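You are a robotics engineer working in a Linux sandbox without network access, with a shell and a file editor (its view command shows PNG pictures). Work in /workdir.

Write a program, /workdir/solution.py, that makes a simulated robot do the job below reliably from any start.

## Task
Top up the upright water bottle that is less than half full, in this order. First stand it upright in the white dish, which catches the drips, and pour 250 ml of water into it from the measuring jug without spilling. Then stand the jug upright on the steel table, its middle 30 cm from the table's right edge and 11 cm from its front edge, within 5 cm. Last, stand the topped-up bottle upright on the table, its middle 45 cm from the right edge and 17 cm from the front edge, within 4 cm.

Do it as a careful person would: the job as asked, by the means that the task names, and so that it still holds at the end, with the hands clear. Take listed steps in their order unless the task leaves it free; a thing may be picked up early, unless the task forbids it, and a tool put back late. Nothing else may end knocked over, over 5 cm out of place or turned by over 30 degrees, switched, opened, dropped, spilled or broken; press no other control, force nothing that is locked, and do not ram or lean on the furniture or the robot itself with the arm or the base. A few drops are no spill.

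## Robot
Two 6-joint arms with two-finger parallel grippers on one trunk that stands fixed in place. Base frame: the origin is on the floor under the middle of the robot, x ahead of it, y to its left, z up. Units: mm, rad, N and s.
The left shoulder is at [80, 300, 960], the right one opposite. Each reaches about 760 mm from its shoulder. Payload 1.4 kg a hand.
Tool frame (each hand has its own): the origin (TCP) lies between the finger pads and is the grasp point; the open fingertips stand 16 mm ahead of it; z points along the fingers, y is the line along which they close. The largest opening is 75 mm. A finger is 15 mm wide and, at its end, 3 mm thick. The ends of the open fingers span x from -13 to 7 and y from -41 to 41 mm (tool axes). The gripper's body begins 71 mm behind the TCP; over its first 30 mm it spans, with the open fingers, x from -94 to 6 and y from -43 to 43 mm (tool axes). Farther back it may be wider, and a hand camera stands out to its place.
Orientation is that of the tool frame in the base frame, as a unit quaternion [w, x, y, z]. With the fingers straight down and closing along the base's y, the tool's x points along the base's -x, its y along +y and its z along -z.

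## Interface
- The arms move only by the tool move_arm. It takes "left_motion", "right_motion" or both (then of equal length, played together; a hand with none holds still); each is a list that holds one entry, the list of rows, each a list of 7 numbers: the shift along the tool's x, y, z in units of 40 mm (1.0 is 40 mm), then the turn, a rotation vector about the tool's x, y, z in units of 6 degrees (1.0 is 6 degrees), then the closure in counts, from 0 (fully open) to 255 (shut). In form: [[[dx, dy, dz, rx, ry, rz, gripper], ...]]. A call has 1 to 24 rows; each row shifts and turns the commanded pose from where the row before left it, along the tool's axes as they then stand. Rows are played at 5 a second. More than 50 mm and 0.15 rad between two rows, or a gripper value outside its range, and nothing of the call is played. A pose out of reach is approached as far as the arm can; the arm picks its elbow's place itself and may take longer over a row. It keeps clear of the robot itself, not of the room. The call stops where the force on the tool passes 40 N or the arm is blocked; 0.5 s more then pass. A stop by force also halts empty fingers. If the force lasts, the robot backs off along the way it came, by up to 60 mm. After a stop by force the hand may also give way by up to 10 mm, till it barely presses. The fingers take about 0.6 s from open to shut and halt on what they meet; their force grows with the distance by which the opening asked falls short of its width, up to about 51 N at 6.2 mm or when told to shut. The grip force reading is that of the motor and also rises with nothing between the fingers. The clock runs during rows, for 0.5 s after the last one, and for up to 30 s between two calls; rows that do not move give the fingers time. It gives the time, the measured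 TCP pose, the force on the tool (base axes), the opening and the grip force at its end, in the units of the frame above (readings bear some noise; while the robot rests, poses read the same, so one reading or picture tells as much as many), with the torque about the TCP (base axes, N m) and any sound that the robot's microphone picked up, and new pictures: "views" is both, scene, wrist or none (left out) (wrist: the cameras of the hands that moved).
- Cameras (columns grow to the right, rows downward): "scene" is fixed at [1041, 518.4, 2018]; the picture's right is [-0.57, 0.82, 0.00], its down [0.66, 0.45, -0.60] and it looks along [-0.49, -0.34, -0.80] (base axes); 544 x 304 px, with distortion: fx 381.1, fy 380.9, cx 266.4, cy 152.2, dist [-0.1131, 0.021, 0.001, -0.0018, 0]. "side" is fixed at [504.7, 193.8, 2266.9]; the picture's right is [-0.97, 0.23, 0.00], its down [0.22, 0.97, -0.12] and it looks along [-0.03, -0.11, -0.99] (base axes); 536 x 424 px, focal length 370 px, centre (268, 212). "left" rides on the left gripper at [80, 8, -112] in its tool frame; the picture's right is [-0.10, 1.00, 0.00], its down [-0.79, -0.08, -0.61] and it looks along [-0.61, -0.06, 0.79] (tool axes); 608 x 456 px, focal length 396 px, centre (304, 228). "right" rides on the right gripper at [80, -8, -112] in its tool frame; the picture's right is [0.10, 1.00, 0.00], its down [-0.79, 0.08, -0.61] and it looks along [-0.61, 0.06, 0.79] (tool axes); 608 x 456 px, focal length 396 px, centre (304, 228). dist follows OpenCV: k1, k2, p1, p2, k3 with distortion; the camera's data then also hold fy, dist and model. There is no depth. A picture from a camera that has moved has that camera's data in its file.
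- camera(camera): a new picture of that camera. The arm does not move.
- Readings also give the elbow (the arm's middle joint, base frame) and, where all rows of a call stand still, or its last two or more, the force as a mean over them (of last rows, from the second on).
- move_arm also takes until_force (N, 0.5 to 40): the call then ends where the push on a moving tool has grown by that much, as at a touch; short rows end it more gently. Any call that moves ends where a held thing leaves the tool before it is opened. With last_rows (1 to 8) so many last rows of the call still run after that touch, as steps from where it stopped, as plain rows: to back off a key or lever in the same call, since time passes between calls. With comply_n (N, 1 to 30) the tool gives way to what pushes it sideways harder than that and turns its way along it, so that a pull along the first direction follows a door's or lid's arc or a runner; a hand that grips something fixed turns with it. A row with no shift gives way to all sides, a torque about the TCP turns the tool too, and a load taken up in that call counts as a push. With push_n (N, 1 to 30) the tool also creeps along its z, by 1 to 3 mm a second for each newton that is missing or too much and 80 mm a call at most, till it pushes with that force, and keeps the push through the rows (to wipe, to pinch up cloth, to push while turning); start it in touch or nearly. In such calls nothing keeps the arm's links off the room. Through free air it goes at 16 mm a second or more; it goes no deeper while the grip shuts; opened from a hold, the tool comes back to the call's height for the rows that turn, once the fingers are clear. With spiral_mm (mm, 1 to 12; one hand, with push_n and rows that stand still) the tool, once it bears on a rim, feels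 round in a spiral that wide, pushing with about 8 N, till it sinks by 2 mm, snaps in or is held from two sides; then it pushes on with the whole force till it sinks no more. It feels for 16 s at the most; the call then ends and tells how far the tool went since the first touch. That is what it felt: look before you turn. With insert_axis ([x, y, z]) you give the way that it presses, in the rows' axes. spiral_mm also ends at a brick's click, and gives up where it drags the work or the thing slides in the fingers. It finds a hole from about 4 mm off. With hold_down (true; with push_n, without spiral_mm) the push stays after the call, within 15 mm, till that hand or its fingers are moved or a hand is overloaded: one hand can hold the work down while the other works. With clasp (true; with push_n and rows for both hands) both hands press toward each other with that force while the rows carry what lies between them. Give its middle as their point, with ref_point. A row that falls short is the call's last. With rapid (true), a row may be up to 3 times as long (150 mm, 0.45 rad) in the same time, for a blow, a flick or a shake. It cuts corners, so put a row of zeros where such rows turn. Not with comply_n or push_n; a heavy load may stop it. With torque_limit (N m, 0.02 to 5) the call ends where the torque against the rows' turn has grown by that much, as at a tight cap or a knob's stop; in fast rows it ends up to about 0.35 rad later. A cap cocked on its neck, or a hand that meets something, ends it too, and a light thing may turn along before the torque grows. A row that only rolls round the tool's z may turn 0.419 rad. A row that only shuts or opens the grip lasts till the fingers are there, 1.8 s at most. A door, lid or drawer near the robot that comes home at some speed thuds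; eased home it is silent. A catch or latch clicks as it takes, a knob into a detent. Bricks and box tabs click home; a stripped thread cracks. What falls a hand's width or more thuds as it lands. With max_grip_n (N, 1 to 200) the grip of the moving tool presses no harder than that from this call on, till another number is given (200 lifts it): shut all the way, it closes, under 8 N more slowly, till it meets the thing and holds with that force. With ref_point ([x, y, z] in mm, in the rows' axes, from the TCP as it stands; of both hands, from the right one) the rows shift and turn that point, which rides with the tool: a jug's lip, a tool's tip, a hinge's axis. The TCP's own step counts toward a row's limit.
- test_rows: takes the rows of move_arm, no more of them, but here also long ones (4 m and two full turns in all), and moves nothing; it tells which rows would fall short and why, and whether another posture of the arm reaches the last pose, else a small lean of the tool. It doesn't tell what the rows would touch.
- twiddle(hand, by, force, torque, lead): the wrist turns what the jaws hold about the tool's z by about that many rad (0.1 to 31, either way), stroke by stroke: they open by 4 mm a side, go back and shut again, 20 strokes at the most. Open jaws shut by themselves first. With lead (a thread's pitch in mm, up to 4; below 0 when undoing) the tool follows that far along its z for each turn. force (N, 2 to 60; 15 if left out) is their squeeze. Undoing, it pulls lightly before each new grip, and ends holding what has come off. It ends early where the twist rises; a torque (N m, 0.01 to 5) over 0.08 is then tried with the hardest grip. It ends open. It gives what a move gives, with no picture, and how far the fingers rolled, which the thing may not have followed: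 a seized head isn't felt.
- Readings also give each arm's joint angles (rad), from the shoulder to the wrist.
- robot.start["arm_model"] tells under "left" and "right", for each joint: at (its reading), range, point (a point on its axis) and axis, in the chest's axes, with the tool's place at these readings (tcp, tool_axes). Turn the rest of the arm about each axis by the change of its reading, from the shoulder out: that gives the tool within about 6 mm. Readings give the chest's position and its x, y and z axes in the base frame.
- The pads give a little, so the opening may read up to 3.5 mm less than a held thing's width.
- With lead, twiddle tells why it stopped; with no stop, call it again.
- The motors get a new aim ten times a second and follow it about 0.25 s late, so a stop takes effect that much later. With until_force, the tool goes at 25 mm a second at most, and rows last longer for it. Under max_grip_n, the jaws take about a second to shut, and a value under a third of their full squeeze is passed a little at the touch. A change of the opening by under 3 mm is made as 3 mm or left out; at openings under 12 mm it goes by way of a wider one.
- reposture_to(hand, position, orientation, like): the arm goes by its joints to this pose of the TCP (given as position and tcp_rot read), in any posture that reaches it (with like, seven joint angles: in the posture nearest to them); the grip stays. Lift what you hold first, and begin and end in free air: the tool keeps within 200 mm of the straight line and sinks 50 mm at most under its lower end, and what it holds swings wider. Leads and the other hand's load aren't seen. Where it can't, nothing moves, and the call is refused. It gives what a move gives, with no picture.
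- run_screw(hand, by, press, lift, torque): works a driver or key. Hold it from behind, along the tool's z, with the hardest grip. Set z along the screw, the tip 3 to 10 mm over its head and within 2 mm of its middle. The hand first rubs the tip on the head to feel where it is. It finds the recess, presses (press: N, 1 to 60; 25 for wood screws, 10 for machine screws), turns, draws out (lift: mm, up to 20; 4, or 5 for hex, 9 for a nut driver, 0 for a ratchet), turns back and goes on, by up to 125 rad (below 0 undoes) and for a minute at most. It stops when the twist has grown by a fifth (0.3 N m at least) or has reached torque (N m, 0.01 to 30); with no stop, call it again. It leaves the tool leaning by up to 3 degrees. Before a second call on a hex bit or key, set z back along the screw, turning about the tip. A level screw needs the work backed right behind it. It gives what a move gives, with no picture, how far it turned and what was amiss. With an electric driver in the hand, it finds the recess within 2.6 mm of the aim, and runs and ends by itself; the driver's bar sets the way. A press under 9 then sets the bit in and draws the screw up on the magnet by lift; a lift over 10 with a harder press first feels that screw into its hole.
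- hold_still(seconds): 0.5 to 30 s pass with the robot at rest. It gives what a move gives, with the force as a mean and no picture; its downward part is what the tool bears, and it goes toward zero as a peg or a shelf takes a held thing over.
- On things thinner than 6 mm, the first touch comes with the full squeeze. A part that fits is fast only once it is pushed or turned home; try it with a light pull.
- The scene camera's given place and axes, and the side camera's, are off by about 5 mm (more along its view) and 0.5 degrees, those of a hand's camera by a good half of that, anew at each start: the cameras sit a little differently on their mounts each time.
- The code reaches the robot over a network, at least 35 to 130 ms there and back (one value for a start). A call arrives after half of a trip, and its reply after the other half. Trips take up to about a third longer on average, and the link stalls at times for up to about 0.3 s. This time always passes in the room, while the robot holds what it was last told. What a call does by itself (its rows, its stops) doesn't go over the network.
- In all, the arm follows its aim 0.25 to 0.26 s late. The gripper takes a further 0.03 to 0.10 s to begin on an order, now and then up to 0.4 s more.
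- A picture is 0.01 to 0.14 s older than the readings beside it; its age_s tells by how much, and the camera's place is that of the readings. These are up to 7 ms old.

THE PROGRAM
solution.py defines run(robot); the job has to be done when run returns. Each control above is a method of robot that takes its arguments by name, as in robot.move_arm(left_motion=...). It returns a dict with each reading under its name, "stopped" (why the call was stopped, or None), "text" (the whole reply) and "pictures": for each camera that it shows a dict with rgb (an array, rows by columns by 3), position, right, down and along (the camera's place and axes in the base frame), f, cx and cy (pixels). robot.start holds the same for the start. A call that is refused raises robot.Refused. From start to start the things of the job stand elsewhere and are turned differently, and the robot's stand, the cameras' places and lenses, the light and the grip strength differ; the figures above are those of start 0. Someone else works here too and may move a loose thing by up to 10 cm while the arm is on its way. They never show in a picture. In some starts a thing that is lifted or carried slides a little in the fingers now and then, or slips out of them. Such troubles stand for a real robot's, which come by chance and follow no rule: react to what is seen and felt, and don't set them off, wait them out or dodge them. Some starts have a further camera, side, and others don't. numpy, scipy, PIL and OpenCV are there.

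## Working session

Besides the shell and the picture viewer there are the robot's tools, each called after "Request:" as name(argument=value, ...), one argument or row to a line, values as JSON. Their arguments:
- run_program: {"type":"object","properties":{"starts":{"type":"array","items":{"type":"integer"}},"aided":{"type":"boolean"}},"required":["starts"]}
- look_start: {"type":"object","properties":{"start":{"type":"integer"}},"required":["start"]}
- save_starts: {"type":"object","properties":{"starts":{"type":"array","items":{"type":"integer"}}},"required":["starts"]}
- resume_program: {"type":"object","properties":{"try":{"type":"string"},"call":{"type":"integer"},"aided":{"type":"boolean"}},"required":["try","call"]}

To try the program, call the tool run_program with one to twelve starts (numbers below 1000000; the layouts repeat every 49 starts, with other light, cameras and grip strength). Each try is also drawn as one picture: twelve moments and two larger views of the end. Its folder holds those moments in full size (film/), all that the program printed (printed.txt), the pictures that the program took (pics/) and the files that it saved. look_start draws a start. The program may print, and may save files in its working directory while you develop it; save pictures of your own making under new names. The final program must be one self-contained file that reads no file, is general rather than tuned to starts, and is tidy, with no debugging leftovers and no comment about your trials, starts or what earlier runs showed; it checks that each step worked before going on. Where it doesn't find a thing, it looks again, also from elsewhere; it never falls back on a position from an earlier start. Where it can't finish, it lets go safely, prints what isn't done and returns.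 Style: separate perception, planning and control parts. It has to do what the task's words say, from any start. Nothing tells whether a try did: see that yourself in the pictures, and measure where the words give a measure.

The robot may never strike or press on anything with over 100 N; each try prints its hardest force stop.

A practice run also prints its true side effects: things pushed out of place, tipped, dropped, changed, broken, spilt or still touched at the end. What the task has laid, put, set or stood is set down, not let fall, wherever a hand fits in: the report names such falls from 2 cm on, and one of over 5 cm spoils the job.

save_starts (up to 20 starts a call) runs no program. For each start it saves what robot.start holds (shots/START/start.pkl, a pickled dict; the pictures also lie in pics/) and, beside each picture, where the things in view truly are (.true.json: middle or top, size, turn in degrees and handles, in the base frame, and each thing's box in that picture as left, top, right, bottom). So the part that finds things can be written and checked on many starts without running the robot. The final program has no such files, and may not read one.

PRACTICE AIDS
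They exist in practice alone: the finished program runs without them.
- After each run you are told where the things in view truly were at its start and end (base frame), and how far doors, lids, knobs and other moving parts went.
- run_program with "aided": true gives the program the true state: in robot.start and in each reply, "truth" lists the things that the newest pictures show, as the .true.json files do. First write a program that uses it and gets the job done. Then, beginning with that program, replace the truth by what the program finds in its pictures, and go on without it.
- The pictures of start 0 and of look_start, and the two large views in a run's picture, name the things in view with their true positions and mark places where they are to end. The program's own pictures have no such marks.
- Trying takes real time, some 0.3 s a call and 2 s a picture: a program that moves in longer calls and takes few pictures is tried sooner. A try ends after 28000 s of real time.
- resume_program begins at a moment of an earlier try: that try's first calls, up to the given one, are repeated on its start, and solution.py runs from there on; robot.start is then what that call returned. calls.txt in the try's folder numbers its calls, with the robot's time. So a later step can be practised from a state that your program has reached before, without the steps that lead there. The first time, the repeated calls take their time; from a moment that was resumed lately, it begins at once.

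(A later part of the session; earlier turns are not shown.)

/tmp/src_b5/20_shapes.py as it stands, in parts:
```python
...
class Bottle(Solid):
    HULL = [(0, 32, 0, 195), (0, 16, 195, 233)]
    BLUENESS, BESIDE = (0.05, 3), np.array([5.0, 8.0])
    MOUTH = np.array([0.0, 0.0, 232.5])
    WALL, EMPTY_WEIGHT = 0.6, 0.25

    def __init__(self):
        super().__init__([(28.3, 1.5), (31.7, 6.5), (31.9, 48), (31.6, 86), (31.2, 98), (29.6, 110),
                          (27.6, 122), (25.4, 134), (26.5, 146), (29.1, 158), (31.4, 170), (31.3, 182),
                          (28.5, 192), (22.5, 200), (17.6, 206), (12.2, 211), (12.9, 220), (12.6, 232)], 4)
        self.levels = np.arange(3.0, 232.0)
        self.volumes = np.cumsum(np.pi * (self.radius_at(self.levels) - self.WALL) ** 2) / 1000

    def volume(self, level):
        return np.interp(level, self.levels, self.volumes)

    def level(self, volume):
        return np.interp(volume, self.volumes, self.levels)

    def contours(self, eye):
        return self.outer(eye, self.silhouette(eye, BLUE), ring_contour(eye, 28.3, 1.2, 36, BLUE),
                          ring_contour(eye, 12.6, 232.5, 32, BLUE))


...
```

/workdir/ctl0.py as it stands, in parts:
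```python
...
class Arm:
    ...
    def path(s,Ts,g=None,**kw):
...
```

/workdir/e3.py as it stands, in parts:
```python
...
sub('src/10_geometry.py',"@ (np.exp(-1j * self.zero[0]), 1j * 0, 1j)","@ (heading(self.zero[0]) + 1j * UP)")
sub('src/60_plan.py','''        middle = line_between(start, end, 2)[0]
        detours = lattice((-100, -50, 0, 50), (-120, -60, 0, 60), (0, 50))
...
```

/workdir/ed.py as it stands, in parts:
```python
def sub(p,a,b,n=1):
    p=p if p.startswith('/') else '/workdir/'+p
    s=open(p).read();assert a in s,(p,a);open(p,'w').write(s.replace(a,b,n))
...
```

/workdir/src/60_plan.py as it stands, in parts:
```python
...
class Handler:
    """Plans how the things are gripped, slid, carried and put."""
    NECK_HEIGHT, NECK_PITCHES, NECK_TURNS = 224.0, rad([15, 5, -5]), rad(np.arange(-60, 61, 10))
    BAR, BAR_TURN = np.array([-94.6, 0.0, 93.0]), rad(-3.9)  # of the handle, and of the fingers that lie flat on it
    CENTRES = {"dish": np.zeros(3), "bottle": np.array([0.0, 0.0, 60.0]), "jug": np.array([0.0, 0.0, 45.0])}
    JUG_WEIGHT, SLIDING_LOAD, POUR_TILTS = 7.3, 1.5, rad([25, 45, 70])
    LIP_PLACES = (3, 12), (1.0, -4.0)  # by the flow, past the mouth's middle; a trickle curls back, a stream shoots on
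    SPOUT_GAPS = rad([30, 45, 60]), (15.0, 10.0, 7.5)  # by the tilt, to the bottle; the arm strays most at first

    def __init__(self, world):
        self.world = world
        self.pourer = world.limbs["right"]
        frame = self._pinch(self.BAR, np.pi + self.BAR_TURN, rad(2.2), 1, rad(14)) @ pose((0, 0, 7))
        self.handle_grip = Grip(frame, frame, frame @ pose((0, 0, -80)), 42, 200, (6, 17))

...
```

```bash
cd /workdir; cat src/70_arm.py src/80_skills.py
```

```text
# ======================================================================================
# Control: the motion of one soft arm
# ======================================================================================

Pace = namedtuple("Pace", "shift turn")  # for each row
BRISK, STEADY, GENTLE = Pace(42, 0.13), Pace(18, 0.07), Pace(9, 0.04)
LADEN, STRIDING = Pace(24, 0.07), Pace(90, 0.3)  # for each reposture


class Arm:
    """Leads a limb through wanted postures. Its command runs ahead of them by the sag under the
    load and by a trim that makes up for friction."""
    LARGEST_LEAD = 38.0  # move_arm takes a command far ahead of the tool for a blocked arm

    def __init__(self, robot, world, limb):
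        self.robot, self.world, self.limb = robot, world, limb
        self.goal = self.command = limb.posture
        self.trim = np.zeros(6)
        self.closure = 0.0
        self.adrift = False  # after a stop, the robot's own command is not known

    def follow(self, postures, pace, weight=None):
        """Goes through the postures, while the borne weight changes evenly to the given one."""
        limb, chain = self.limb, self.limb.chain
        weights = np.linspace(limb.weight, limb.weight if weight is None else weight, len(postures) + 1)[1:]
        if weights[-1] < limb.weight:
            trims = self.trim * (weights / limb.weight)[:, None]
        else:
            trims = np.tile(self.trim, (len(postures), 1))
        commands = postures + weights[:, None] * chain.sag(postures, limb.centre) + trims
        commands = np.r_[[self.command], np.clip(commands, chain.low, chain.high - 0.01)]
        leads = norm(origin(chain.forward(commands[1:])[0]) - origin(chain.forward(postures)[0]))
        by_rows = max(leads.max(), self.world.other(limb).lead) < self.LARGEST_LEAD
        if self.adrift:
            self.adrift = False
            self._reposture(self.command)
        self.goal, self.trim, limb.weight, limb.lead = postures[-1], trims[-1], weights[-1], leads[-1]
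        if by_rows:
            self._play(self._spaced(commands, pace, ease=True))
        else:
            for command in self._spaced(commands, LADEN if limb.weight else STRIDING, ease=False)[1:]:
                self._reposture(command)

    def move(self, tools, pace, weight=None):
        """Takes the tool on straight lines through these true poses."""
        corners = np.r_[[self.limb.tool(self.goal)], np.reshape(tools, (-1, 4, 4))]
        count = int(norm(np.diff(origin(corners), axis=0)).max() / 20) + 2
        before, self.limb.weight = self.limb.weight, self.limb.weight if weight is None else weight
        postures, misses = self.limb.solve(line_between(corners[:-1], corners[1:], count).reshape(-1, 4, 4))
        self.limb.weight = before
        if misses.max() > 8 or self.limb.chain.margin(postures).min() < -0.2:
            raise Setback(f"the {self.limb.hand} hand can't get there")
        self.follow(postures, pace, weight)

    def travel(self, postures):
        self.trim = np.zeros(6)
        self.follow(postures, BRISK)

    def miss(self, point=(0, 0, 0)):
        """How far a point of the tool lies off its wanted place."""
        return apply(self.limb.tool(), point) - apply(self.limb.tool(self.goal), point)

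    def take_up(self, share):
        """Adds a share of the joints' lag to the trim."""
        self.trim = np.clip(self.trim + share * (self.goal - self.limb.posture), -0.12, 0.12)

    def settle(self, tolerance, point=(0, 0, 0), rounds=3):
        for _ in range(rounds):
            if norm(self.miss(point)) < tolerance:
                return
            self.take_up(0.7)
            self.follow(self.goal[None], STEADY)

    def open(self, width, wait=True):
        self.closure = 255 * (1 - width / 75)
        if wait:
            self._play(np.array([self.command] * 3))

    def shut(self, force):
        self.closure = 255.0
        self._play(np.array([self.command] * 6), max_grip_n=force)

    def _spaced(self, commands, pace, ease):
        """The way through the commands, cut into steps that keep the pace."""
        def at(places):
            return np.stack([np.interp(places, np.arange(len(commands)), joint) for joint in commands.T], 1)

        places = np.linspace(0, len(commands) - 1, 40 + 4 * len(commands))
        tools = self.limb.chain.forward(at(places))[0]
        steps = step_between(tools[:-1], tools[1:])
        effort = np.r_[0, np.cumsum(np.maximum(norm(steps[:, :3]) / pace.shift, norm(steps[:, 3:]) / pace.turn) + 1e-9)]
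        count = int(np.ceil(effort[-1]))
        sizes = np.r_[0.5, np.ones(count - 1), 0.5] if ease and effort[-1] > 0.5 else np.ones(count)
        return at(np.interp(np.r_[0, np.cumsum(sizes)] * effort[-1] / sizes.sum(), effort, places))

    def _play(self, commands, **options):
        tools = self.limb.chain.forward(commands)[0]
        rows = step_between(tools[:-1], tools[1:]) / np.repeat([40, rad(6)], 3)
        rows = np.c_[rows, np.full(len(rows), self.closure)].tolist()
        for first in range(0, len(rows), 24):
            motion = {self.limb.hand + "_motion": [rows[first:first + 24]]}
            self._done(self.robot.move_arm(**motion, **options), commands[min(first + 24, len(rows))])

    def _reposture(self, command):
        tool = self.limb.chain.forward(command)[0]
        self._done(self.robot.reposture_to(
            hand=self.limb.hand, position=origin(tool).tolist(), like=np.insert(command, 2, 0).tolist(),
            orientation=np.roll(Rotation.from_matrix(tool[:3, :3]).as_quat(), 1).tolist()), command)

    def _done(self, reply, command):
        self.world.read(reply)
        self.command = command
        if reply["stopped"]:
            self.goal = self.command = self.limb.posture
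            self.trim, self.limb.lead, self.adrift = np.zeros(6), 0.0, True
            raise Setback(f"the {self.limb.hand} arm stopped: {reply['stopped']}")


# ======================================================================================
# Control: looking, taking, carrying and putting down
# ======================================================================================

class Hands:
    """The two arms at work: one handles a thing while the other one's camera watches."""
    LEAST_SQUEEZE = 8.0

    def __init__(self, robot, world):
        self.world = world
        self.lookout, self.scout, self.handler = Lookout(robot, world), Scout(world), Handler(world)
        self.arms = {limb: Arm(robot, world, limb) for limb in world.limbs.values()}
        self.grips = {}  # of the limbs whose fingers are at a thing
        self.sources = {}  # the poses from which the things in the air were lifted
        self.blind_spots = []  # from where the thing that is to be taken did not show

    # ----- empty hands

    def rise(self):
        """Brings both hands up from beside the table's front edge."""
        for limb, arm in self.arms.items():
            tool = limb.chain.forward(limb.posture)[0]
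            raised = pose(origin(tool) + (-20, 0, 200), rotation((0, -0.6, 0)) @ tool[:3, :3])
            arm.travel(limb.chain.solve(line_between(tool, raised, 6))[0])

    def go(self, limb, posture, opening=75.0):
        if norm(posture - limb.posture) < 0.02:
            return
        route = self.scout.route(Room(self.world, limb), limb.posture, posture, opening)
        if route is None:
            raise Setback(f"there is no free way for the {limb.hand} hand")
        self.arms[limb].open(opening, wait=False)
        self.arms[limb].travel(route)

    def view(self, limb, sights, liking=from_above, shunned=()):
        self.go(limb, self.scout.view(Room(self.world, limb), sights, liking, shunned))

    def watch(self, limb, tools, places, sights=None, liking=from_above, shunned=()):
        """Takes the other hand to a view of the places, (thing, pose) pairs, and out of the way of
        this limb, whose tool is to pass these poses."""
        watcher = self.world.other(limb)
        room = Room(self.world, watcher, places=places, postures=np.r_[[limb.posture], limb.solve(np.array(tools))[0]])
        sights = sights or [apply(frame, thing.shape.skin) for thing, frame in places]
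        self.go(watcher, self.scout.view(room, sights, liking, shunned))

    def seek(self, thing):
        """Makes sure of a thing's pose, looking from up to four places."""
        near = min(self.world.limbs.values(), key=lambda limb: apart(limb.shoulder, thing.spot))
        shunned = [] if thing.first_eye is None else [thing.first_eye]
        for limb in (near, self.world.other(near)) * 2:
            self.view(limb, [apply(thing.pose, thing.shape.skin)], shunned=shunned)
            self.lookout.look(limb, self.world.loose)
            if thing.sure:
                return
            shunned.append(origin(limb.camera()))
        thing.found = False
        raise Setback(f"the {thing.name} is not to be seen")

    # ----- taking and letting go

    def take(self, limb, thing, grip, later=(), near=()):
        """Grips a thing and tells where it stood. It is to pass the later poses; the near things are
        kept in view as well."""
        arm, planned = self.arms[limb], thing.pose
        self.watch(limb, [planned @ grip.stand_off] + [frame @ grip.seat for frame in (planned, *later)],
                   [(thing, frame) for frame in (planned, *later)] + [(other, other.pose) for other in near],
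                   shunned=self.blind_spots)
        self.go(limb, limb.solve(thing.pose @ grip.stand_off)[0], grip.opening)
        if not self._sight(limb, thing, planned):
            thing.sure = False
            self.blind_spots.append(origin(self.world.other(limb).camera()))
            raise Setback(f"the {thing.name} is not where it was")
        self.grips[limb] = grip
        arm.take_up(0.7)
        arm.open(grip.opening, wait=False)
        arm.move(thing.pose @ np.array([grip.stand_off, grip.frame]), STEADY)
        self._sight(limb, thing, planned)
        arm.take_up(0.7)
        arm.move(thing.pose @ grip.frame, GENTLE)
        arm.settle(3)
        arm.shut(grip.force)
        if not self.holds(limb):
            thing.sure = False
            raise Setback(f"the fingers missed the {thing.name}")
        stood, self.blind_spots = thing.spot, []
        self.world.attach(thing, limb, grip.seat)
        limb.centre = apply(thing.frame, Handler.CENTRES[thing.name])
        return stood

    def _sight(self, limb, thing, planned):
        """Looks by both cameras whether a thing has left the planned pose. Tells whether one of them saw it."""
        watched = self.lookout.look(self.world.other(limb), [thing])
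        step = step_between(planned, thing.pose)
        if not thing.sure or norm(step[:3]) > 25 or not thing.shape.ROUND and abs(step[5]) > rad(15):
            raise Setback(f"the {thing.name} has been moved")
        return bool(self.lookout.glance(limb, thing) or watched)

    def holds(self, limb):
        narrowest, widest = self.grips[limb].widths
        return narrowest <= limb.opening <= widest and limb.squeeze > self.LEAST_SQUEEZE

    def let_go(self, limb):
        """Takes the load off the arm, opens the fingers and draws them back."""
        arm, grip, thing = self.arms[limb], self.grips[limb], self.world.held_by(limb)
        if limb.weight:
            arm.follow(arm.goal[None], STEADY, 0.0)
        if thing:
            self.world.stand(thing, thing.spot, yaw_of(thing.pose), 8)
            self.sources.pop(thing, None)
        arm.open(grip.opening)
        del self.grips[limb]
        arm.move(limb.tool(arm.goal) @ inverse(grip.frame) @ grip.stand_off, STEADY)

    # ----- held things

    def lift(self, thing, weight, over=None):
        """Takes up a thing's weight, of which a guess is given, and raises it; over a spot, if one is given."""
        arm, frame = self.arms[thing.holder], standing(thing.spot, yaw_of(thing.pose))
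        self.sources[thing] = frame = shifted(frame, 0 if over is None else (over - thing.spot) * (1, 1, 0))
        arm.follow(arm.goal[None], STEADY, weight)
        self.lead(thing, shifted(frame, np.outer((10, LIFT[thing.name]), UP)))
        arm.settle(10, origin(thing.frame), rounds=2)
        self.world.loosen(thing, thing.slide(1))
        self.check(thing)

    def check(self, thing, *near):
        """Makes sure of the hold, and looks how the thing sits in the fingers. Tells which things were seen."""
        if not self.holds(thing.holder):
            raise Setback(f"the {thing.name} has slipped out")
        return self.lookout.look(self.world.other(thing.holder), [*near, thing])

    def confirm(self, thing, frame, *near):
        """Like check, but looks from other places till the thing, which is to go to this pose, and the
        near ones are all seen."""
        limb, shunned, missed = thing.holder, [], {thing, *near}
        for count in range(4):
            if count:
                shunned.append(origin(self.world.other(limb).camera()))
                places = [(thing, frame)] + [(each, each.pose) for each in (thing, *near)]
                self.watch(limb, [frame @ inverse(thing.frame), frame @ self.grips[limb].stand_off], places,
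                           shunned=shunned)
            missed -= {each for each in self.check(thing, *near) if each.sure}
            if not missed:
                return
        for each in near:
            each.sure = False
        raise Setback(f"the {missed.pop().name} is not to be seen")

    def lead(self, thing, frames, pace=STEADY, weight=None):
        """Takes a held thing on straight lines through these poses."""
        self.arms[thing.holder].move(frames @ inverse(thing.frame), pace, weight)

    def carry(self, thing, frame):
        limb = thing.holder
        self.lead(thing, self.handler.carry_route(thing, limb.tool(self.arms[limb].goal) @ thing.frame, frame))
        self.arms[limb].settle(5, origin(thing.frame), rounds=2)

    def hover(self, thing, place, *near):
        """Brings a held thing upright above the pose that place() gives by the newest pictures."""
        for _ in range(4):
            self.carry(thing, shifted(place(), UP * LIFT[thing.name]))
            self.confirm(thing, place(), *near)
            if apart(thing.spot, origin(place())) < 8 and tilt_of(thing.pose) < rad(3.5):
                return
        raise Setback(f"the {thing.name} can't be brought over its place")

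    def put(self, thing, frame):
        """Sets a held thing down from above and lets go of it, unless it comes to rest too high."""
        limb, arm, weight = thing.holder, self.arms[thing.holder], thing.holder.weight
        if norm(thing.spot - origin(frame)) > 18:
            self.lead(thing, shifted(frame, UP * 10))
        self.lead(thing, frame, GENTLE)
        arm.follow(arm.goal[None], STEADY, 0.0)
        if thing.spot[2] - origin(frame)[2] > 20 and self.holds(limb):
            self.lead(thing, shifted(frame, UP * LIFT[thing.name]), weight=weight)
            raise Setback(f"something is under the {thing.name}")
        self.let_go(limb)

    def free(self, limb):
        """Puts what the limb has lifted back where it was, and clears the hand."""
        arm, thing = self.arms[limb], self.world.held_by(limb)
        if thing in self.sources and limb.weight and self.holds(limb):
            frame = self.sources[thing]
            if apart(thing.spot, origin(frame)) > 10:
                raised = shifted(frame, UP * LIFT[thing.name])
                self.lead(thing, shifted(thing.pose, UP * max(origin(raised)[2] - thing.spot[2], 0)))
                self.carry(thing, raised)
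            self.put(thing, frame)
        elif limb in self.grips:
            arm.follow(limb.posture[None], STEADY, 0.0)
            self.let_go(limb)
```

```bash
cd /workdir; cat src/90_job.py src/55_lookout.py
```

```text
# ======================================================================================
# The job
# ======================================================================================

class Job:
    """Takes the first step that is not done, judged by what the cameras have seen, until none is left."""
    ZONES = [("right", 300), ("right", 570), ("left", 620), ("left", 350), ("left", 780), ("right", 160)]
    MOST_TRIES = 7  # of each step

    def __init__(self, robot):
        self.robot, self.world = robot, World(robot.start)
        self.hands = Hands(robot, self.world)
        self.handler, self.lookout, self.gauge = self.hands.handler, self.hands.lookout, self.hands.lookout.gauge
        self.layout = Layout(self.world, self.handler)
        self.looked_from, self.defeated = [], False

    def run(self):
        tries, step = Counter(), self.hands.rise
        while step and not self.defeated and tries[step.__name__] < self.MOST_TRIES:
            tries[step.__name__] += 1
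            if not self.attempt(step) and not self.free_hands():
                break
            step = self.next_step()
        self.free_hands()
        undone = self.undone()
        print("Not done: " + "; ".join(undone) if undone else f"Done: poured {self.gauge.poured:.0f} ml.")

    def attempt(self, step, *arguments):
        """Tells whether the step went through."""
        try:
            step(*arguments)
            return True
        except (Setback, self.robot.Refused) as trouble:
            print(f"Setback: {trouble}")
            self.defeated |= isinstance(trouble, Defeat)
            return False

    def free_hands(self):
        """Tells whether both hands have put down what they held."""
        for limb in self.world.limbs.values():
            any(self.attempt(self.hands.free, limb) for _ in range(3))
        return not self.hands.grips

    # ----- the state of the job

    def next_step(self):
        world = self.world
        if not world.table.found:
            return self.find_table
        if world.jug.holder:
            return self.stand_jug if self.is_filled() else self.pour
        if not all(thing.sure for thing in world.loose):
            return self.find_things
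        in_dish = world.over_dish(world.bottle.spot)
        if not self.is_filled():
            if not in_dish:
                return self.dish_step(pouring=True) or self.stand_bottle_in_dish
            if self.handler.pouring_azimuth(world.bottle.spot)[1] > 1.5:
                return self.stand_bottle_on_table
        if not self.is_filled() or not self.is_jug_placed():
            return self.take_jug if self.handler.handle_strain(world.jug.pose) < 0.5 else self.turn_jug
        if not self.is_bottle_placed():
            return self.stand_bottle_on_table if in_dish else self.dish_step() or self.stand_bottle_on_table
        return None if self.is_dish_home() else self.dish_step(bottle_stays=True)

    def dish_step(self, pouring=False, bottle_stays=False):
        """The step that moves the dish, where one is needed."""
        spot = self.layout.dish_spot(pouring, bottle_stays)
        return None if spot is None else lambda: self.move_dish(spot)

    def undone(self):
        checks = [(self.is_filled(), f"the pouring ({self.gauge.poured:.0f} ml are in)"),
                  (self.is_jug_placed(), "standing the jug at its place"),
                  (self.is_bottle_placed(), "standing the bottle at its place"),
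                  (norm(self.layout.drawn) < DISH_LEEWAY, "putting the dish back")]
        return [name for done, name in checks if not done]

    def is_filled(self):
        return self.gauge.poured > AMOUNT - 2 * Pour.SHORTFALL

    def is_jug_placed(self):
        jug = self.world.jug
        return (jug.sure and not jug.holder
                and apart(apply(jug.pose, JUG.MIDDLE), self.world.table.spot + JUG_GOAL) < JUG_LEEWAY - 8)

    def is_bottle_placed(self):
        bottle = self.world.bottle
        return (bottle.sure and not bottle.holder and not self.world.over_dish(bottle.spot)
                and apart(bottle.spot, self.world.table.spot + BOTTLE_GOAL) < BOTTLE_LEEWAY - 2)

    def is_dish_home(self):
        return norm(self.layout.drawn) < DISH_LEEWAY - 4

    # ----- looking

    def find_table(self):
        right, corner = self.world.limbs["right"], self.world.table.spot
        self.hands.view(right, [corner + lattice((-65, 5, 75, 145), (-80, -30, 30, 90))],
                        lambda eyes: norm((eyes - corner - (45, 150, 0)) * (0.01, 0.005, 0)), self.looked_from)
        if not self.lookout.find_table(right):
            self.looked_from.append(origin(right.camera()))
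            raise Setback("the table's corner is not to be seen")

    def find_things(self):
        world = self.world
        first_time = not any(thing.found for thing in world.loose)
        eyes = []
        for count, (hand, middle) in enumerate(self.ZONES):
            if all(thing.found for thing in world.loose) and not (first_time and count < 4):
                break
            limb, zone = world.limbs[hand], lattice((30, 140, 250), middle + np.array([-110, 0, 110]), (0, 140))
            self.hands.view(limb, [world.table.spot + zone], shunned=self.looked_from)
            self.lookout.look(limb, world.loose)
            eyes.append(origin(limb.camera()))
        for thing in world.loose:
            if not thing.found:
                self.looked_from += eyes
                raise Setback(f"the {thing.name} is not to be seen")
            if not thing.sure:
                self.hands.seek(thing)

    # ----- the dish and the bottle

    def move_dish(self, spot):
        """Pinches the rim of the empty dish and slides it to a spot."""
        dish, hands = self.world.dish, self.hands
        self.layout.moves += 1
        limb, grip, frame = self.handler.dish_stroke(spot)
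        stood = hands.take(limb, dish, grip, [frame])
        try:
            for _ in range(3):
                hands.lead(dish, frame)
                hands.arms[limb].settle(3, origin(dish.frame), rounds=2)
                hands.check(dish)
                if apart(dish.spot, spot) < 3:
                    break
            hands.let_go(limb)
            self.lookout.look(self.world.other(limb), [dish])
        finally:
            self.layout.drawn += (dish.spot - stood) * (1, 1, 0)

    def stand_bottle_in_dish(self):
        bottle, dish = self.world.bottle, self.world.dish

        def place():
            return self.handler.bottle_pose(dish.spot + DISH.FLOOR)

        self.take_bottle(dish.spot + DISH.FLOOR)
        self.hands.hover(bottle, place, dish)
        self.set_down(bottle, place(), dish)

    def stand_bottle_on_table(self):
        """Where the dish is near, the bottle comes down a little off it and is then moved up to it."""
        bottle, dish = self.world.bottle, self.world.dish

        def place(gap=Layout.TOUCHING + 15):
            spot = self.layout.bottle_spot()
            return self.handler.bottle_pose(spot + unit(spot - dish.spot) * max(gap - apart(spot, dish.spot), 0))

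        self.take_bottle(self.layout.bottle_spot())
        self.hands.hover(bottle, place, dish)
        self.hands.lead(bottle, shifted(place(), UP * 10))
        self.set_down(bottle, place(gap=0), dish, self.world.jug)

    def take_bottle(self, spot):
        """Lifts the bottle, clear of the dish's wall, by the grip that suits the spot it is to go to."""
        bottle, dish = self.world.bottle, self.world.dish
        weight = BOTTLE.EMPTY_WEIGHT + WATER_WEIGHT * BOTTLE.volume(self.gauge.level)
        limb, grip = self.handler.neck_grip(spot, weight)
        self.hands.take(limb, bottle, grip, [standing(spot + UP * LIFT["bottle"] / 2, yaw_of(bottle.pose))], [dish])
        self.hands.lift(bottle, weight, dish.spot if self.world.over_dish(bottle.spot) else None)

    # ----- the jug

    def turn_jug(self):
        """Pinches the rim and slides the jug round, so that its handle comes within reach."""
        jug, limb = self.world.jug, self.handler.pourer
        grip, path = self.handler.jug_stroke()
        self.hands.take(limb, jug, grip, path[1::2])
        arm = self.hands.arms[limb]
        arm.follow(arm.goal[None], STEADY, Handler.SLIDING_LOAD)
        self.hands.lead(jug, path)
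        self.hands.let_go(limb)
        self.world.loosen(jug, variances((8, 8, 0), (0, 0, 8)))
        self.lookout.look(self.world.other(limb), [jug])

    def take_jug(self):
        jug = self.world.jug
        self.hands.take(self.handler.pourer, jug, self.handler.handle_grip, [shifted(jug.pose, UP * LIFT["jug"])])
        self.hands.lift(jug, Handler.JUG_WEIGHT - WATER_WEIGHT * self.gauge.poured)

    def pour(self):
        Pour(self.hands).run()

    def stand_jug(self):
        jug, frame = self.world.jug, self.handler.jug_pose()
        way = [*line_between(jug.pose, shifted(frame, UP * LIFT["jug"]), 3), frame]
        tools = [each @ inverse(jug.frame) for each in way] + [frame @ self.handler.handle_grip.stand_off]
        self.hands.watch(jug.holder, tools, [(jug, each) for each in way], [apply(frame, JUG.skin)])
        self.hands.check(jug, self.world.dish, self.world.bottle)
        jug.holder.centre = apply(jug.frame, Handler.CENTRES["jug"])
        self.hands.hover(jug, lambda: frame)
        self.set_down(jug, frame)

    def set_down(self, thing, frame, *near):
        watcher = self.world.other(thing.holder)
        self.hands.put(thing, frame)
        self.lookout.look(watcher, [*near, thing])


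def run(robot):
    Job(robot).run()
WORK_LOW, WORK_HIGH = np.array([10.0, 70.0, 0.0]), np.array([310.0, 850.0, 0.0])  # from the table's corner


def rating(fit):
    return fit.score * min(fit.share / 0.7, 1) ** 0.5 if fit else -1


class Gauge:
    """Reads the water level in the bottle, whose surface shows lighter than what lies above and below it.
    Each picture comes with the bottle's pose in the camera."""
    LEVELS = np.arange(12.0, 196.0)
    ARC = rad(np.r_[-70:71:5, 120:241:12])  # round the surface, from where it shows uppermost
    CLEAR_STEP = 0.12

    def __init__(self):
        self.first_votes = np.zeros(len(self.LEVELS))
        self.first = self.level = None
        self.reference = None

    def _edges(self, frame):
        """For each level, points on the edge of the surface."""
        eye = origin(inverse(frame))
        angles = bearing(eye) + np.pi * (eye[2] > self.LEVELS)[:, None] + self.ARC
        radii = BOTTLE.radius_at(self.LEVELS) - BOTTLE.WALL
        return apply(frame, heading(angles) * radii[:, None, None] + self.LEVELS[:, None, None] * UP)

    def _steps(self, picture, edges):
        """How much lighter it is just inside each level's surface than just outside."""
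        lightness = picture.sample(picture.pixels(edges))[..., :2].mean(-1)
        kernel = np.r_[np.ones(4), 0, -np.ones(4)][:, None] / 4
        return cv2.filter2D(lightness, -1, kernel, borderType=cv2.BORDER_REPLICATE) * np.sign(np.cos(self.ARC))

    def note(self, picture, frame, blockers):
        """Counts one more picture toward the level before pouring, when the bottle is less than half full."""
        if self.first is None:
            edges = self._edges(frame)
            seen = cv2.erode(np.uint8(picture.sees(edges, blockers)), np.ones((9, 1)))
            self.first_votes += np.median((self._steps(picture, edges) * seen)[:, np.abs(self.ARC) < 0.9], 1)
            low = BOTTLE.volume(self.LEVELS) < BOTTLE.volumes[-1] / 2
            self.level = self.LEVELS[np.argmax(self.first_votes * low)]

    def start(self, picture, frame):
        """Takes the picture that later ones from the same place are compared with."""
        self.first = self.level if self.first is None else self.first
        self.reference = self._steps(picture, self._edges(frame))

    def votes(self, picture, frame, levels):
        """How well these levels agree with the picture, up to 1. An edge that was there before counts less."""
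        steps = self._steps(picture, self._edges(frame))
        plain, new = (np.clip(each / self.CLEAR_STEP, -1, 1).mean(1) for each in (steps, steps - self.reference))
        return np.interp(levels, self.LEVELS, 0.4 * plain + 0.6 * new, right=0)

    @property
    def poured(self):
        return 0.0 if self.first is None else BOTTLE.volume(self.level) - BOTTLE.volume(self.first)


class Transfer:
    """Follows the water from the jug to the bottle. What stands above the lip drains off at a known rate,
    so each guess at what the jug held gives a course of the level. The pictures choose among the guesses."""
    GUESSES = np.arange(950.0, 0.0, -2.0)
    CHANGE_COSTS = 0.025 * np.abs(GUESSES - GUESSES[:, None])  # in votes, of going over to another guess
    DRAIN_TIME, FAINT_VOTE = 3.6, 0.1

    def __init__(self, gauge, clock):
        self.gauge, self.clock, self.volume = gauge, clock, BOTTLE.volume(gauge.level)
        self.amounts, self.scores = np.zeros((2, len(self.GUESSES)))
        self.held = self.moved = self.flow = 0.0  # by the best guess
        self.faint_looks = 0  # in a row

    def follow(self, picture, frame, tilt, clock):
        heads = np.maximum(self.GUESSES - self.amounts - JUG.capacity(tilt), 0)
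        lasting = np.exp((self.clock - clock) / self.DRAIN_TIME)
        self.amounts, self.clock = self.amounts + heads * (1 - lasting), clock
        levels = BOTTLE.level(self.volume + self.amounts)
        votes = self.gauge.votes(picture, frame, levels)
        votes = np.where(self.amounts > 0, votes, np.maximum(votes, self.FAINT_VOTE))
        self.scores = (self.scores - self.CHANGE_COSTS).max(1) + votes
        best = np.argmax(self.scores)
        self.held, self.moved, self.gauge.level = self.GUESSES[best], self.amounts[best], levels[best]
        self.flow = heads[best] * lasting / self.DRAIN_TIME
        self.faint_looks = self.faint_looks + 1 if votes[best] < self.FAINT_VOTE else 0


class Lookout:
    """Brings the world up to date with pictures from the hand cameras."""
    FAIR = {"table": 0.26, "dish": 0.28, "bottle": 0.17, "jug": 0.17}  # scores of a fit that is believed
    NEW = {"table": 0.33, "dish": 0.36, "bottle": 0.28, "jug": 0.23}  # ratings of one in a new place
    SURE = {"dish": 0.45, "bottle": 0.34, "jug": 0.3}  # and of one that needs no search for a better
    NUDGE = 130.0  # how far from its place a thing is sought again
    STARTLING = 4.5  # standard deviations

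    def __init__(self, robot, world):
        self.robot, self.world, self.gauge = robot, world, Gauge()
        self.yaw_votes = np.zeros(len(YAWS))

    def picture(self, limb, scale=1.0):
        return Picture(limb.hand, self.robot.camera(camera=limb.hand)["pictures"][limb.hand], limb.opening, scale)

    def find_table(self, limb):
        """Seeks the table's front right corner. Tells whether it was seen."""
        world, picture = self.world, self.picture(limb)
        frame, spread = world.forecast(limb, world.table)
        spread[:2, :2] /= 4
        fit = max((fit_shape(picture, CORNER, frame @ pose(offset), spread, self._blockers(limb, world.table))
                   for offset in lattice((-60, 0, 60), (-60, 0, 60))), key=rating)
        if rating(fit) > self.NEW["table"]:
            world.absorb(limb, world.table, fit)
            world.table.found = True
        return world.table.found

    def look(self, limb, things):
        """Takes a picture and tells which of the things it shows. Known ones go first, for they tell
        where the camera is."""
        picture = self.picture(limb)
        known, new = ([thing for thing in things if thing.found == found] for found in (True, False))
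        seen = [thing for thing in known if self.locate(limb, picture, thing)]
        self.track(limb, picture, self.world.table)
        return seen + [thing for thing in new if self.locate(limb, picture, thing)]

    def glance(self, limb, thing):
        """A look at what lies right before the limb's own fingers."""
        return self.track(limb, self.picture(limb, 0.5), thing)

    def track(self, limb, picture, thing, tries=3, least=0.0):
        """Refines a thing's pose where it is expected. Gives the fit's score, or 0 if it wasn't seen there."""
        fit = self._fit_in_place(limb, picture, thing, thing.shape, tries)
        if not fit or fit.score < max(self.FAIR[thing.name], least) or fit.surprise > self.STARTLING:
            return 0.0
        self.world.absorb(limb, thing, fit)
        return fit.score

    def locate(self, limb, picture, thing):
        """Like track, but also finds a thing that is new, has been moved or has slid in the fingers."""
        world = self.world
        if thing.sure and picture.sees(apply(inverse(limb.camera()) @ thing.pose, thing.shape.skin)).mean() < 0.35:
            return False
        shape = BARE_JUG if thing is world.jug and not thing.holder else thing.shape
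        fit = self._fit_in_place(limb, picture, thing, shape, 3) if thing.found else None
        fit = None if fit and fit.share < 0.3 else fit
        anew = bool(fit) and fit.surprise > self.STARTLING
        if anew or rating(fit) < self.SURE[thing.name]:
            other = self._fit_slid(limb, picture, thing) if thing.holder else self._search(limb, picture, thing, shape)
            if rating(other) > max(rating(fit) + 0.03, self.NEW[thing.name]):
                fit = self._refit(limb, picture, thing, shape, other) if thing.found else None
                anew = rating(fit) < rating(other) - 0.04 or fit.surprise > self.STARTLING
                fit = other if anew else fit
        if rating(fit) < (self.NEW if anew else self.FAIR)[thing.name]:
            return False
        if anew and thing.sure and not thing.holder and apart(origin(limb.camera() @ fit.frame), thing.spot) < 15:
            return True
        if anew:
            self._restart(limb, thing, fit)
        if shape is BARE_JUG:
            self._find_handle(limb, picture, fit)
            fit = self._refit(limb, picture, thing, thing.shape, fit, level=True) or fit
        world.absorb(limb, thing, fit)
        thing.sighted(origin(limb.camera()), anew)
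        if thing is world.bottle and thing.sure:
            self.gauge.note(picture, inverse(limb.camera()) @ thing.pose, self._blockers(limb, thing))
        return True

    def _blockers(self, limb, thing):
        world, back = self.world, inverse(limb.camera())
        opaque = [other for other in (world.dish, world.bottle) if other.found and other is not thing]
        return [(world.other(limb).balls(), back)] + [(other.shape, back @ other.pose) for other in opaque]

    def _fit_in_place(self, limb, picture, thing, shape, tries):
        """With no tries, the contours are only drawn to the nearest edges."""
        frame, spread = self.world.forecast(limb, thing)
        blockers = self._blockers(limb, thing)
        if not tries:
            return refine_fit(picture, shape, frame, spread, np.zeros(6), blockers)
        return fit_shape(picture, shape, frame, spread, blockers, tries)

    def _refit(self, limb, picture, thing, shape, fit, level=False):
        """A fit once more, under the present estimate. A round thing's turn is taken from that."""
        frame, spread = self.world.forecast(limb, thing)
        turn = standing((0, 0, 0), yaw_of(inverse(fit.frame) @ frame) if level or shape.ROUND else 0.0)
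        return refine_fit(picture, shape, frame, spread, step_between(frame, fit.frame @ turn),
                          self._blockers(limb, thing))

    def _fit_slid(self, limb, picture, thing):
        frame, spread = self.world.forecast(limb, thing)
        return fit_shape(picture, thing.shape, frame, spread + thing.slide(3), self._blockers(limb, thing), tries=5)

    def _search(self, limb, picture, thing, shape):
        world, blockers = self.world, self._blockers(limb, thing)
        low, high = world.table.spot + WORK_LOW, world.table.spot + WORK_HIGH
        if thing.found and thing.first_eye is None:
            low, high = np.maximum(low, thing.spot - self.NUDGE), np.minimum(high, thing.spot + self.NUDGE)
        turn = np.degrees(np.sqrt(np.linalg.eigvalsh(world.forecast(limb, world.table)[1][3:, 3:]).max()))
        fits = []
        for frame in scan(picture, shape, inverse(limb.camera()) @ pose(UP * TABLE_HEIGHT), low, high, blockers, 4):
            spread = variances(3, (turn, turn, 0.1))
            spread[:3, :3] += np.outer(*[origin(inverse(frame)) * 0.02] * 2)
            fit = fit_shape(picture, shape, frame, spread, blockers, tries=2)
            if fit and fit.share > 0.55 and tinted_share(picture, shape, fit.frame, blockers) > 0.8:
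                fits.append(fit)
        return max(fits, key=rating, default=None)

    def _restart(self, limb, thing, fit):
        """Lets go of the earlier estimate of a thing's pose."""
        if thing.holder:
            self.world.loosen(thing, thing.slide(3))
            return
        frame = limb.camera() @ fit.frame
        if thing is self.world.jug:
            thing.shape, self.yaw_votes = BARE_JUG, 0 * self.yaw_votes
        self.world.stand(thing, origin(frame), yaw_of(frame), 40)

    def _find_handle(self, limb, picture, fit):
        """Notes how the standing jug is turned, once the pictures of it agree on that."""
        jug = self.world.jug
        if jug.shape is JUG and not jug.sure:
            self.yaw_votes = 0.25 * (np.abs(wrap(YAWS - yaw_of(jug.pose))) < rad(15))
        unturned = fit.frame @ standing((0, 0, 0), -yaw_of(limb.camera() @ fit.frame))
        self.yaw_votes = 0.7 * self.yaw_votes + yaw_votes(picture, unturned, self._blockers(limb, jug))
        yaw = YAWS[np.argmax(self.yaw_votes)]
        lead = self.yaw_votes.max() - self.yaw_votes[np.abs(wrap(YAWS - yaw)) > rad(24)].max()
        if lead > 0.3 and (jug.shape is BARE_JUG or abs(wrap(yaw - yaw_of(jug.pose))) > rad(10)):
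            jug.shape = JUG
            self.world.turn(jug, yaw, 5)
```

```bash
cd /workdir; python3 - <<'E'
import sys; sys.path.insert(0,'/workdir')
from ed import sub
sub('src/20_shapes.py','WALL, EMPTY_WEIGHT = 0.6, 0.25','WALL, EMPTY_WEIGHT = 0.2, 0.25')
sub('src/60_plan.py','LIP_PLACES = (3, 12), (1.0, -4.0)','LIP_PLACES = (7, 13), (1.0, -4.0)')
E
cat devlog.py variants.py wd.py; cp -r src /tmp/src_b6; cat src/50_world.py
```

```text
# ---- dev logging
import pickle as _pk,time as _tm,traceback as _tb,sys as _sys
np.set_printoptions(precision=1,suppress=True,linewidth=200)
def _true(ths):
    T={}
    for t in ths or []:
        n=t['name']
        if n=='measuring jug':T['jug']=(np.array(t['centre'])+14.7*heading(rad(t['yaw']+180)),t['yaw']+180,t.get('tilt'))
        if n=='part-filled water bottle':T['bottle']=(np.array(t['centre']),0,t.get('tilt'))
        if n=='dish':T['dish']=(np.array(t.get('top',t.get('centre'))),t.get('yaw',0),t.get('tilt'))
    return T
class Recorder:
    def __init__(s,robot):
        s.robot,s.start,s.Refused,s.n,s.t0=robot,robot.start,robot.Refused,0,_tm.time();s.f=open('rec.pkl','wb');s.log=open('log.txt','w');s.job=None;s.truth={};s.pending=None
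        _pk.dump(robot.start,s.f)
    def say(s,*a):
        print(f'{s.n:3d} {s.job.world.clock if s.job else 0:6.1f} {_tm.time()-s.t0:5.0f}s',*a,file=s.log,flush=True)
    def flush(s):
        if s.pending is None or not s.job:return
        w=s.job.world;hand,n,where=s.pending;s.pending=None;g=s.job.gauge
        _pk.dump(('est',n,hand,dict(cam=w.limbs[hand].camera(),poses={t.name:t.pose for t in [w.table,*w.loose] if t.found},bare=w.jug.shape is BARE_JUG,level=g.level,where=where,clock=w.clock)),s.f);s.f.flush()
        out=[]
        for t in w.loose:
            if t.found:
                c=apply(t.pose,(0,0,{'jug':72,'bottle':117,'dish':4}[t.name]));e=''
                if t.name in s.truth:
                    p,y,tl=s.truth[t.name];e=f' err{(c-p).round()}'+(f' dyaw{np.degrees(wrap(yaw_of(t.pose)-rad(y))):.0f}' if t.name=='jug' else '')+(f' tilt{np.degrees(tilt_of(t.pose)):.0f}/{tl}' if t.holder else '')
                out.append(f"{t.name}{'' if t.sure else '?'}{'*' if t.holder else ''}{t.spot.round()}{e}")
        s.say('  pic',hand[0],where,' '.join(out),f'lv{g.level or 0:.0f}')
    def __getattr__(s,name):
        def call(**kw):
            s.flush();s.n+=1
            try:r=getattr(s.robot,name)(**kw)
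            except s.Refused as e:
                s.n-=1;_pk.dump(('refused',s.n,name,kw,str(e)),s.f);s.say('REFUSED',name,e);raise
            lean={k:({h:{a:b for a,b in d.items() if a!='rgb'} for h,d in v.items()} if k=='pictures' and v else v) for k,v in r.items()}
            _pk.dump(('call',s.n,name,kw,lean),s.f);s.f.flush()
            if name=='camera':
                s.truth=_true(r.get('truth'));s.pending=(kw['camera'],s.n,'<'.join(f.name for f in _tb.extract_stack()[-3:-7:-1]))
            elif s.job:
                h=kw.get('hand') or ('left' if 'left_motion' in kw else 'right');rows=len(kw[h+'_motion'][0]) if h+'_motion' in kw else 'rep'
                l=s.job.world.limbs[h];a=s.job.hands.arms[l];q=np.array(r[h+'_joint angles'])[Chain.JOINTS]
                miss=origin(l.chain.forward(q)[0])-origin(l.chain.forward(a.goal)[0])
                snd=[x for x in r.get('text','').split('\n') if 'sound' in x.lower() or 'hear' in x.lower()]
                s.say(' ',h[0],rows,'<'.join(f.name for f in _tb.extract_stack()[-4:-8:-1]),f"miss{miss.round()} dq{np.degrees(q-a.goal)} w{r[h+'_gripper_width']} g{r[h+'_finger_force']} F{np.round(r[h+'_force'])} W{l.weight:.1f} lead{l.lead:.0f}",r['stopped'] or '',*snd)
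            return r
        return call
def _trace(R,cls,names):
    for n in names.split():
        def g(self,*a,_f=getattr(cls,n),_n=n,**k):
            R.flush();R.say(_n.upper())
            try:return _f(self,*a,**k)
            except Exception as e:
                R.flush();R.say('RAISED',repr(e),'<'.join(f.name for f in _tb.extract_tb(e.__traceback__)[::-1]));raise
        g.__name__=n;setattr(cls,n,g)
def run(robot):
    Job.MOST_TRIES=3
    R=Recorder(robot);R.job=job=Job(R)
    d=_true(robot.start.get('truth')).get('dish')
    for k,code in VARIANTS.items():
        if d and np.abs(d[0][:2]-k).max()<3:exec(code);print('VARIANT',code);R.say('VARIANT',code)
    _trace(R,Job,'find_table find_things stand_bottle_in_dish stand_bottle_on_table move_dish turn_jug take_jug pour stand_jug free_hands');_trace(R,Pour,'_stream _pause')
    def nxt(_f=job.next_step):return _f() if job.world.clock<430 else print('dev clock limit')
    job.next_step=nxt
    def absorb(limb,thing,fit,_f=job.world.absorb):
        R.say(f'     fit {thing.name} {fit.score:.2f} sh{fit.share:.2f} su{fit.surprise:.1f}');_f(limb,thing,fit)
    job.world.absorb=absorb
    def look(self,_f=Pour._look):
        m=_f(self);R.say(f'   POUR tilt {np.degrees(self.tilt):.1f}/{np.degrees(tilt_of(self.jug.pose)):.1f} dry {self.transfer.faint_looks} water {self.transfer.held:.0f} poured {self.gauge.poured:.0f} flow {self.transfer.flow:.1f} lip',standing((0,0,0),-self.azimuth)[:3,:3]@(apply(self.jug.pose,JUG.LIP)-apply(self.bottle.pose,BOTTLE.MOUTH)));return m
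    Pour._look=look
    try:
        job.run()
        if EXTRA:
            R.say('EXTRA');w=job.world;l=w.limbs['right']
            job.hands.view(l,[apply(w.jug.pose,JUG.skin)],lambda e:((e[:,2]-1090)/60)**2);job.lookout.look(l,[w.jug])
            l=w.limbs['left'];job.hands.view(l,[apply(w.dish.pose,DISH.skin)],lambda e:(norm(e-w.dish.spot-(-40,0,210))/100)**2);job.lookout.look(l,[w.dish])
    except Exception:_tb.print_exc(limit=-4,file=_sys.stdout)
    finally:R.flush();R.say('END');print(f'clock {job.world.clock:.0f} real {_tm.time()-R.t0:.0f}')
EXTRA=True

VARIANTS={}
VARIANTS={}
import signal
def _timeout(*_): raise SystemExit('watchdog')
signal.signal(signal.SIGALRM,_timeout); signal.alarm(6500)
# ======================================================================================
# Perception: one estimate of the things' poses and of the errors of both arms
# ======================================================================================

TABLE_HEIGHT = 890.0


def variances(shift, turn):
    """The covariance of a pose from its standard deviations in mm and degrees."""
    return np.diag(np.r_[np.broadcast_to(shift, 3), rad(np.broadcast_to(turn, 3))] ** 2)


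class Limb:
    """One arm: its readings, its load, and the errors of its base, joints, play and camera mount."""
    BASE, JOINTS, PLAY, MOUNT = (slice(k, k + 6) for k in range(0, 24, 6))
    PLAY_SPREAD = variances(2, 0.4)
    SPREAD = block_diag(variances(5, 0.5), np.diag(rad([0.8, 1, 1, 2.6, 2.3, 2.7]) ** 2), PLAY_SPREAD,
                        variances(2.5, 0.4))
    WRIST_DROOP, UNREAD_SAG = rad(1.5), 0.1
    FINGER_BALLS = np.array([(0, 2, 7, 9), (-6, 5, -14, 16), (-20, 4, -46, 28)])  # x, y, z, radius
    HAND_BALLS = np.array([(-44, 0, -100, 58), (83, 0, -121, 30), (35, 0, -120, 30), (-43, 0, -165, 45)])

    def __init__(self, hand, start, block):
        self.hand, self.block = hand, block
        chest = pose(start["chest position"], nearest_rotation(np.transpose(start["chest axes"])))
        self.chain = Chain(start["arm_model"][hand], chest)
        self.shoulder = self.chain.points[0]
        self.error = np.zeros(24)
        self.error[self.JOINTS][3] = self.WRIST_DROOP
        self.weight, self.centre = 0.0, np.zeros(3)
        self.lead = 0.0  # of the command, to bear the weight
        self.read(start)
        self.lens = Picture(hand, start["pictures"][hand])
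        self.mount = inverse(self.chain.forward(self.posture)[0]) @ self.lens.frame

    def read(self, reply):
        self.posture = np.array(reply[self.hand + "_joint angles"])[Chain.JOINTS]
        self.opening, self.squeeze = reply[self.hand + "_gripper_width"], reply[self.hand + "_finger_force"]

    def _part(self, which):
        return nudged(np.eye(4), self.error[which])

    def _base(self):
        return pose(self.shoulder) @ self._part(self.BASE) @ pose(-self.shoulder)

    def _offsets(self, posture):
        sag = self.weight * self.chain.sag(posture, self.centre) if self.weight else 0
        return self.error[self.JOINTS] - self.UNREAD_SAG * sag

    def _forward(self, posture):
        posture = self.posture if posture is None else posture
        tool, points, axes = self.chain.forward(posture + self._offsets(posture))
        return self._base() @ tool @ self._part(self.PLAY), points, axes

    def tool(self, posture=None):
        """Where the tool truly is at a read posture, by default the present one."""
        return self._forward(posture)[0]

    def camera(self, posture=None):
        return self.tool(posture) @ self.mount @ self._part(self.MOUNT)

    def solve(self, tools):
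        """The postures that have to be read for these true tool poses, and their misses."""
        postures, misses = self.chain.solve(inverse(self._base()) @ tools @ inverse(self._part(self.PLAY)))
        return postures - self._offsets(postures), misses

    def balls(self, posture=None, opening=None):
        """Balls that enclose the hand and the arm."""
        tool, points, _ = self._forward(posture)
        finger = self.FINGER_BALLS + (0, (self.opening if opening is None else opening) / 2, 0, 0)
        hand = np.r_[finger, finger * (1, -1, 1, 1), self.HAND_BALLS]
        elbow, wrist = points[..., 2, :], points[..., 3, :]
        arm = [wrist + (elbow - wrist) * share for share in (0, 0.33, 0.67, 1)]
        return Balls(np.concatenate([apply(tool, hand[:, :3]), np.stack(arm, -2)], -2), np.r_[hand[:, 3], [48] * 4])

    def effects(self, on_camera):
        """How each error moves the tool, or the camera, along the room's axes."""
        tool, points, axes = self._forward(None)
        return np.c_[adjoint(pose(self.shoulder)), np.c_[np.cross(points, axes), axes].T, adjoint(tool),
                     adjoint(self.camera()) * on_camera]


class Thing:
    """A thing's frame is given in the room, or in the tool of the limb that holds it."""

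    def __init__(self, name, shape, block):
        self.name, self.shape, self.block = name, shape, block
        self.frame, self.holder = np.eye(4), None
        self.found = self.sure = False
        self.first_eye = None  # from where it was found, till a look from elsewhere confirms it

    @property
    def pose(self):
        return self.holder.tool() @ self.frame if self.holder else self.frame

    @property
    def spot(self):
        return origin(self.pose)

    def sighted(self, eye, anew):
        if anew and not self.holder:
            self.found, self.sure, self.first_eye = True, False, eye
        elif self.shape is not BARE_JUG and (self.first_eye is None or norm(eye - self.first_eye) > 80):
            self.sure, self.first_eye = True, None

    def slide(self, size):
        """The covariance of a held thing's slide, which turns it about the fingers."""
        lever = adjoint(inverse(self.frame))
        return size ** 2 * lever @ variances((2.5, 0.5, 2.5), (0.6, 2.2, 2)) @ lever.T


class World:
    """An extended Kalman filter over the errors of the limbs and the poses of the things."""

    def __init__(self, start):
        self.limbs = {hand: Limb(hand, start, slice(24 * k, 24 * k + 24)) for k, hand in enumerate(HANDS)}
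        shapes = {"table": TABLE, "dish": DISH, "bottle": BOTTLE, "jug": BARE_JUG}
        self.table, self.dish, self.bottle, self.jug = (
            Thing(name, shapes[name], slice(48 + 6 * k, 54 + 6 * k)) for k, name in enumerate(shapes))
        self.loose = [self.dish, self.bottle, self.jug]
        self.spread = block_diag(Limb.SPREAD, Limb.SPREAD, np.eye(24))
        self.clock = start["clock"]
        self.place(self.table, pose((475, -530, TABLE_HEIGHT)), variances((80, 80, 0.2), (0.02, 0.02, 0.1)))
        self.table.found = False

    def other(self, limb):
        return next(other for other in self.limbs.values() if other is not limb)

    def held_by(self, limb):
        return next((thing for thing in self.loose if thing.holder is limb), None)

    def read(self, reply):
        """Takes new readings. As an arm moves, its play changes and its load may shift."""
        self.clock = reply["clock"]
        for limb in self.limbs.values():
            before = limb.posture
            limb.read(reply)
            kept = np.exp(-norm(limb.posture - before) / 0.7)
            play = np.arange(len(self.spread))[limb.block][Limb.PLAY]
            limb.error[Limb.PLAY] *= kept
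            self.spread[play] *= kept
            self.spread[:, play] *= kept
            self.spread[np.ix_(play, play)] += (1 - kept ** 2) * Limb.PLAY_SPREAD
            if self.held_by(limb):
                self.loosen(self.held_by(limb), (1 - kept) * self.held_by(limb).slide(0.7))

    def loosen(self, thing, spread):
        self.spread[thing.block, thing.block] += spread

    def place(self, thing, frame, spread, holder=None):
        """Sets a thing's pose anew, with no ties to the other estimates."""
        thing.frame, thing.holder, thing.found, thing.sure = frame, holder, True, holder is not None
        self.spread[thing.block], self.spread[:, thing.block] = 0, 0
        self.loosen(thing, spread)

    def stand(self, thing, spot, yaw, deviation):
        """Notes that a thing stands near this spot: on the table, or the bottle in the dish."""
        height = TABLE_HEIGHT + (DISH.FLOOR[2] if thing is self.bottle and self.over_dish(spot) else 0)
        self.place(thing, standing((spot[0], spot[1], height), yaw), variances(
            (deviation, deviation, 0.7), (0.3, 0.3, 0.5 if thing.shape.ROUND else min(deviation, 15))))

    def turn(self, thing, yaw, deviation):
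        """Notes how a standing thing is turned."""
        change = standing((0, 0, 0), yaw - yaw_of(thing.frame))
        thing.frame = thing.frame @ change
        self.spread[thing.block] = adjoint(change).T @ self.spread[thing.block]
        self.spread[:, thing.block] = self.spread[:, thing.block] @ adjoint(change)
        self.loosen(thing, variances(0, (0, 0, deviation)))

    def attach(self, thing, limb, seat):
        """Notes that the fingers have shut on a thing, and have turned and centred it as at the seat,
        which is a pose of the tool in the thing's frame."""
        tool = limb.tool()
        turn = bearing(tool[:3, 1]) - bearing((thing.pose @ seat)[:3, 1])
        frame = inverse(tool) @ standing(origin(tool), turn) @ shifted(thing.pose, -origin(tool))
        self.place(thing, shifted(frame, apply(frame, origin(seat)) * (0, -1, 0)), variances(0.5, 0.5), limb)
        self.loosen(thing, thing.slide(1))

    def over_dish(self, spot):
        return self.dish.found and apart(spot, self.dish.spot) < DISH.SLACK + 12

    def expectation(self, limb, thing):
        """The thing's pose in the limb's camera, and how each error changes it."""
        effects = np.zeros((6, len(self.spread)))
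        effects[:, limb.block] -= limb.effects(on_camera=True)
        if thing.holder:
            effects[:, thing.holder.block] += thing.holder.effects(on_camera=False)
        effects = adjoint(inverse(thing.pose)) @ effects
        effects[:, thing.block] = np.eye(6)
        return inverse(limb.camera()) @ thing.pose, effects

    def forecast(self, limb, thing):
        """The thing's pose in the limb's camera, with its covariance."""
        frame, effects = self.expectation(limb, thing)
        return frame, effects @ self.spread @ effects.T + self._fit_spread(thing, frame)

    def _fit_spread(self, thing, frame, share=1.0):
        """The errors that all of a fit's points have in common; the distance is told by the size."""
        if thing is self.table:
            return variances(0.7, 0.15)
        spread = variances(0.5, (0.5, 0.5, 0.8 if thing.holder else 2.0))
        sight = origin(inverse(frame)) * 0.006 / max(share, 0.4) ** 2
        spread[:3, :3] += np.outer(sight, sight)
        return spread

    def absorb(self, limb, thing, fit):
        total = np.zeros(len(self.spread))
        for _ in range(3):
            frame, effects = self.expectation(limb, thing)
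            spread = effects @ self.spread @ effects.T + self._fit_spread(thing, frame, fit.share)
            gain = self.spread @ effects.T @ np.linalg.inv(np.eye(6) + fit.information @ spread)
            change = gain @ (fit.pull + fit.information @ (step_between(frame, fit.frame) + effects @ total)) - total
            total += change
            for each in self.limbs.values():
                each.error += change[each.block]
            for each in [self.table, *self.loose]:
                each.frame = nudged(each.frame, change[each.block])
        self.spread -= gain @ fit.information @ effects @ self.spread
        self.spread = (self.spread + self.spread.T) / 2
```

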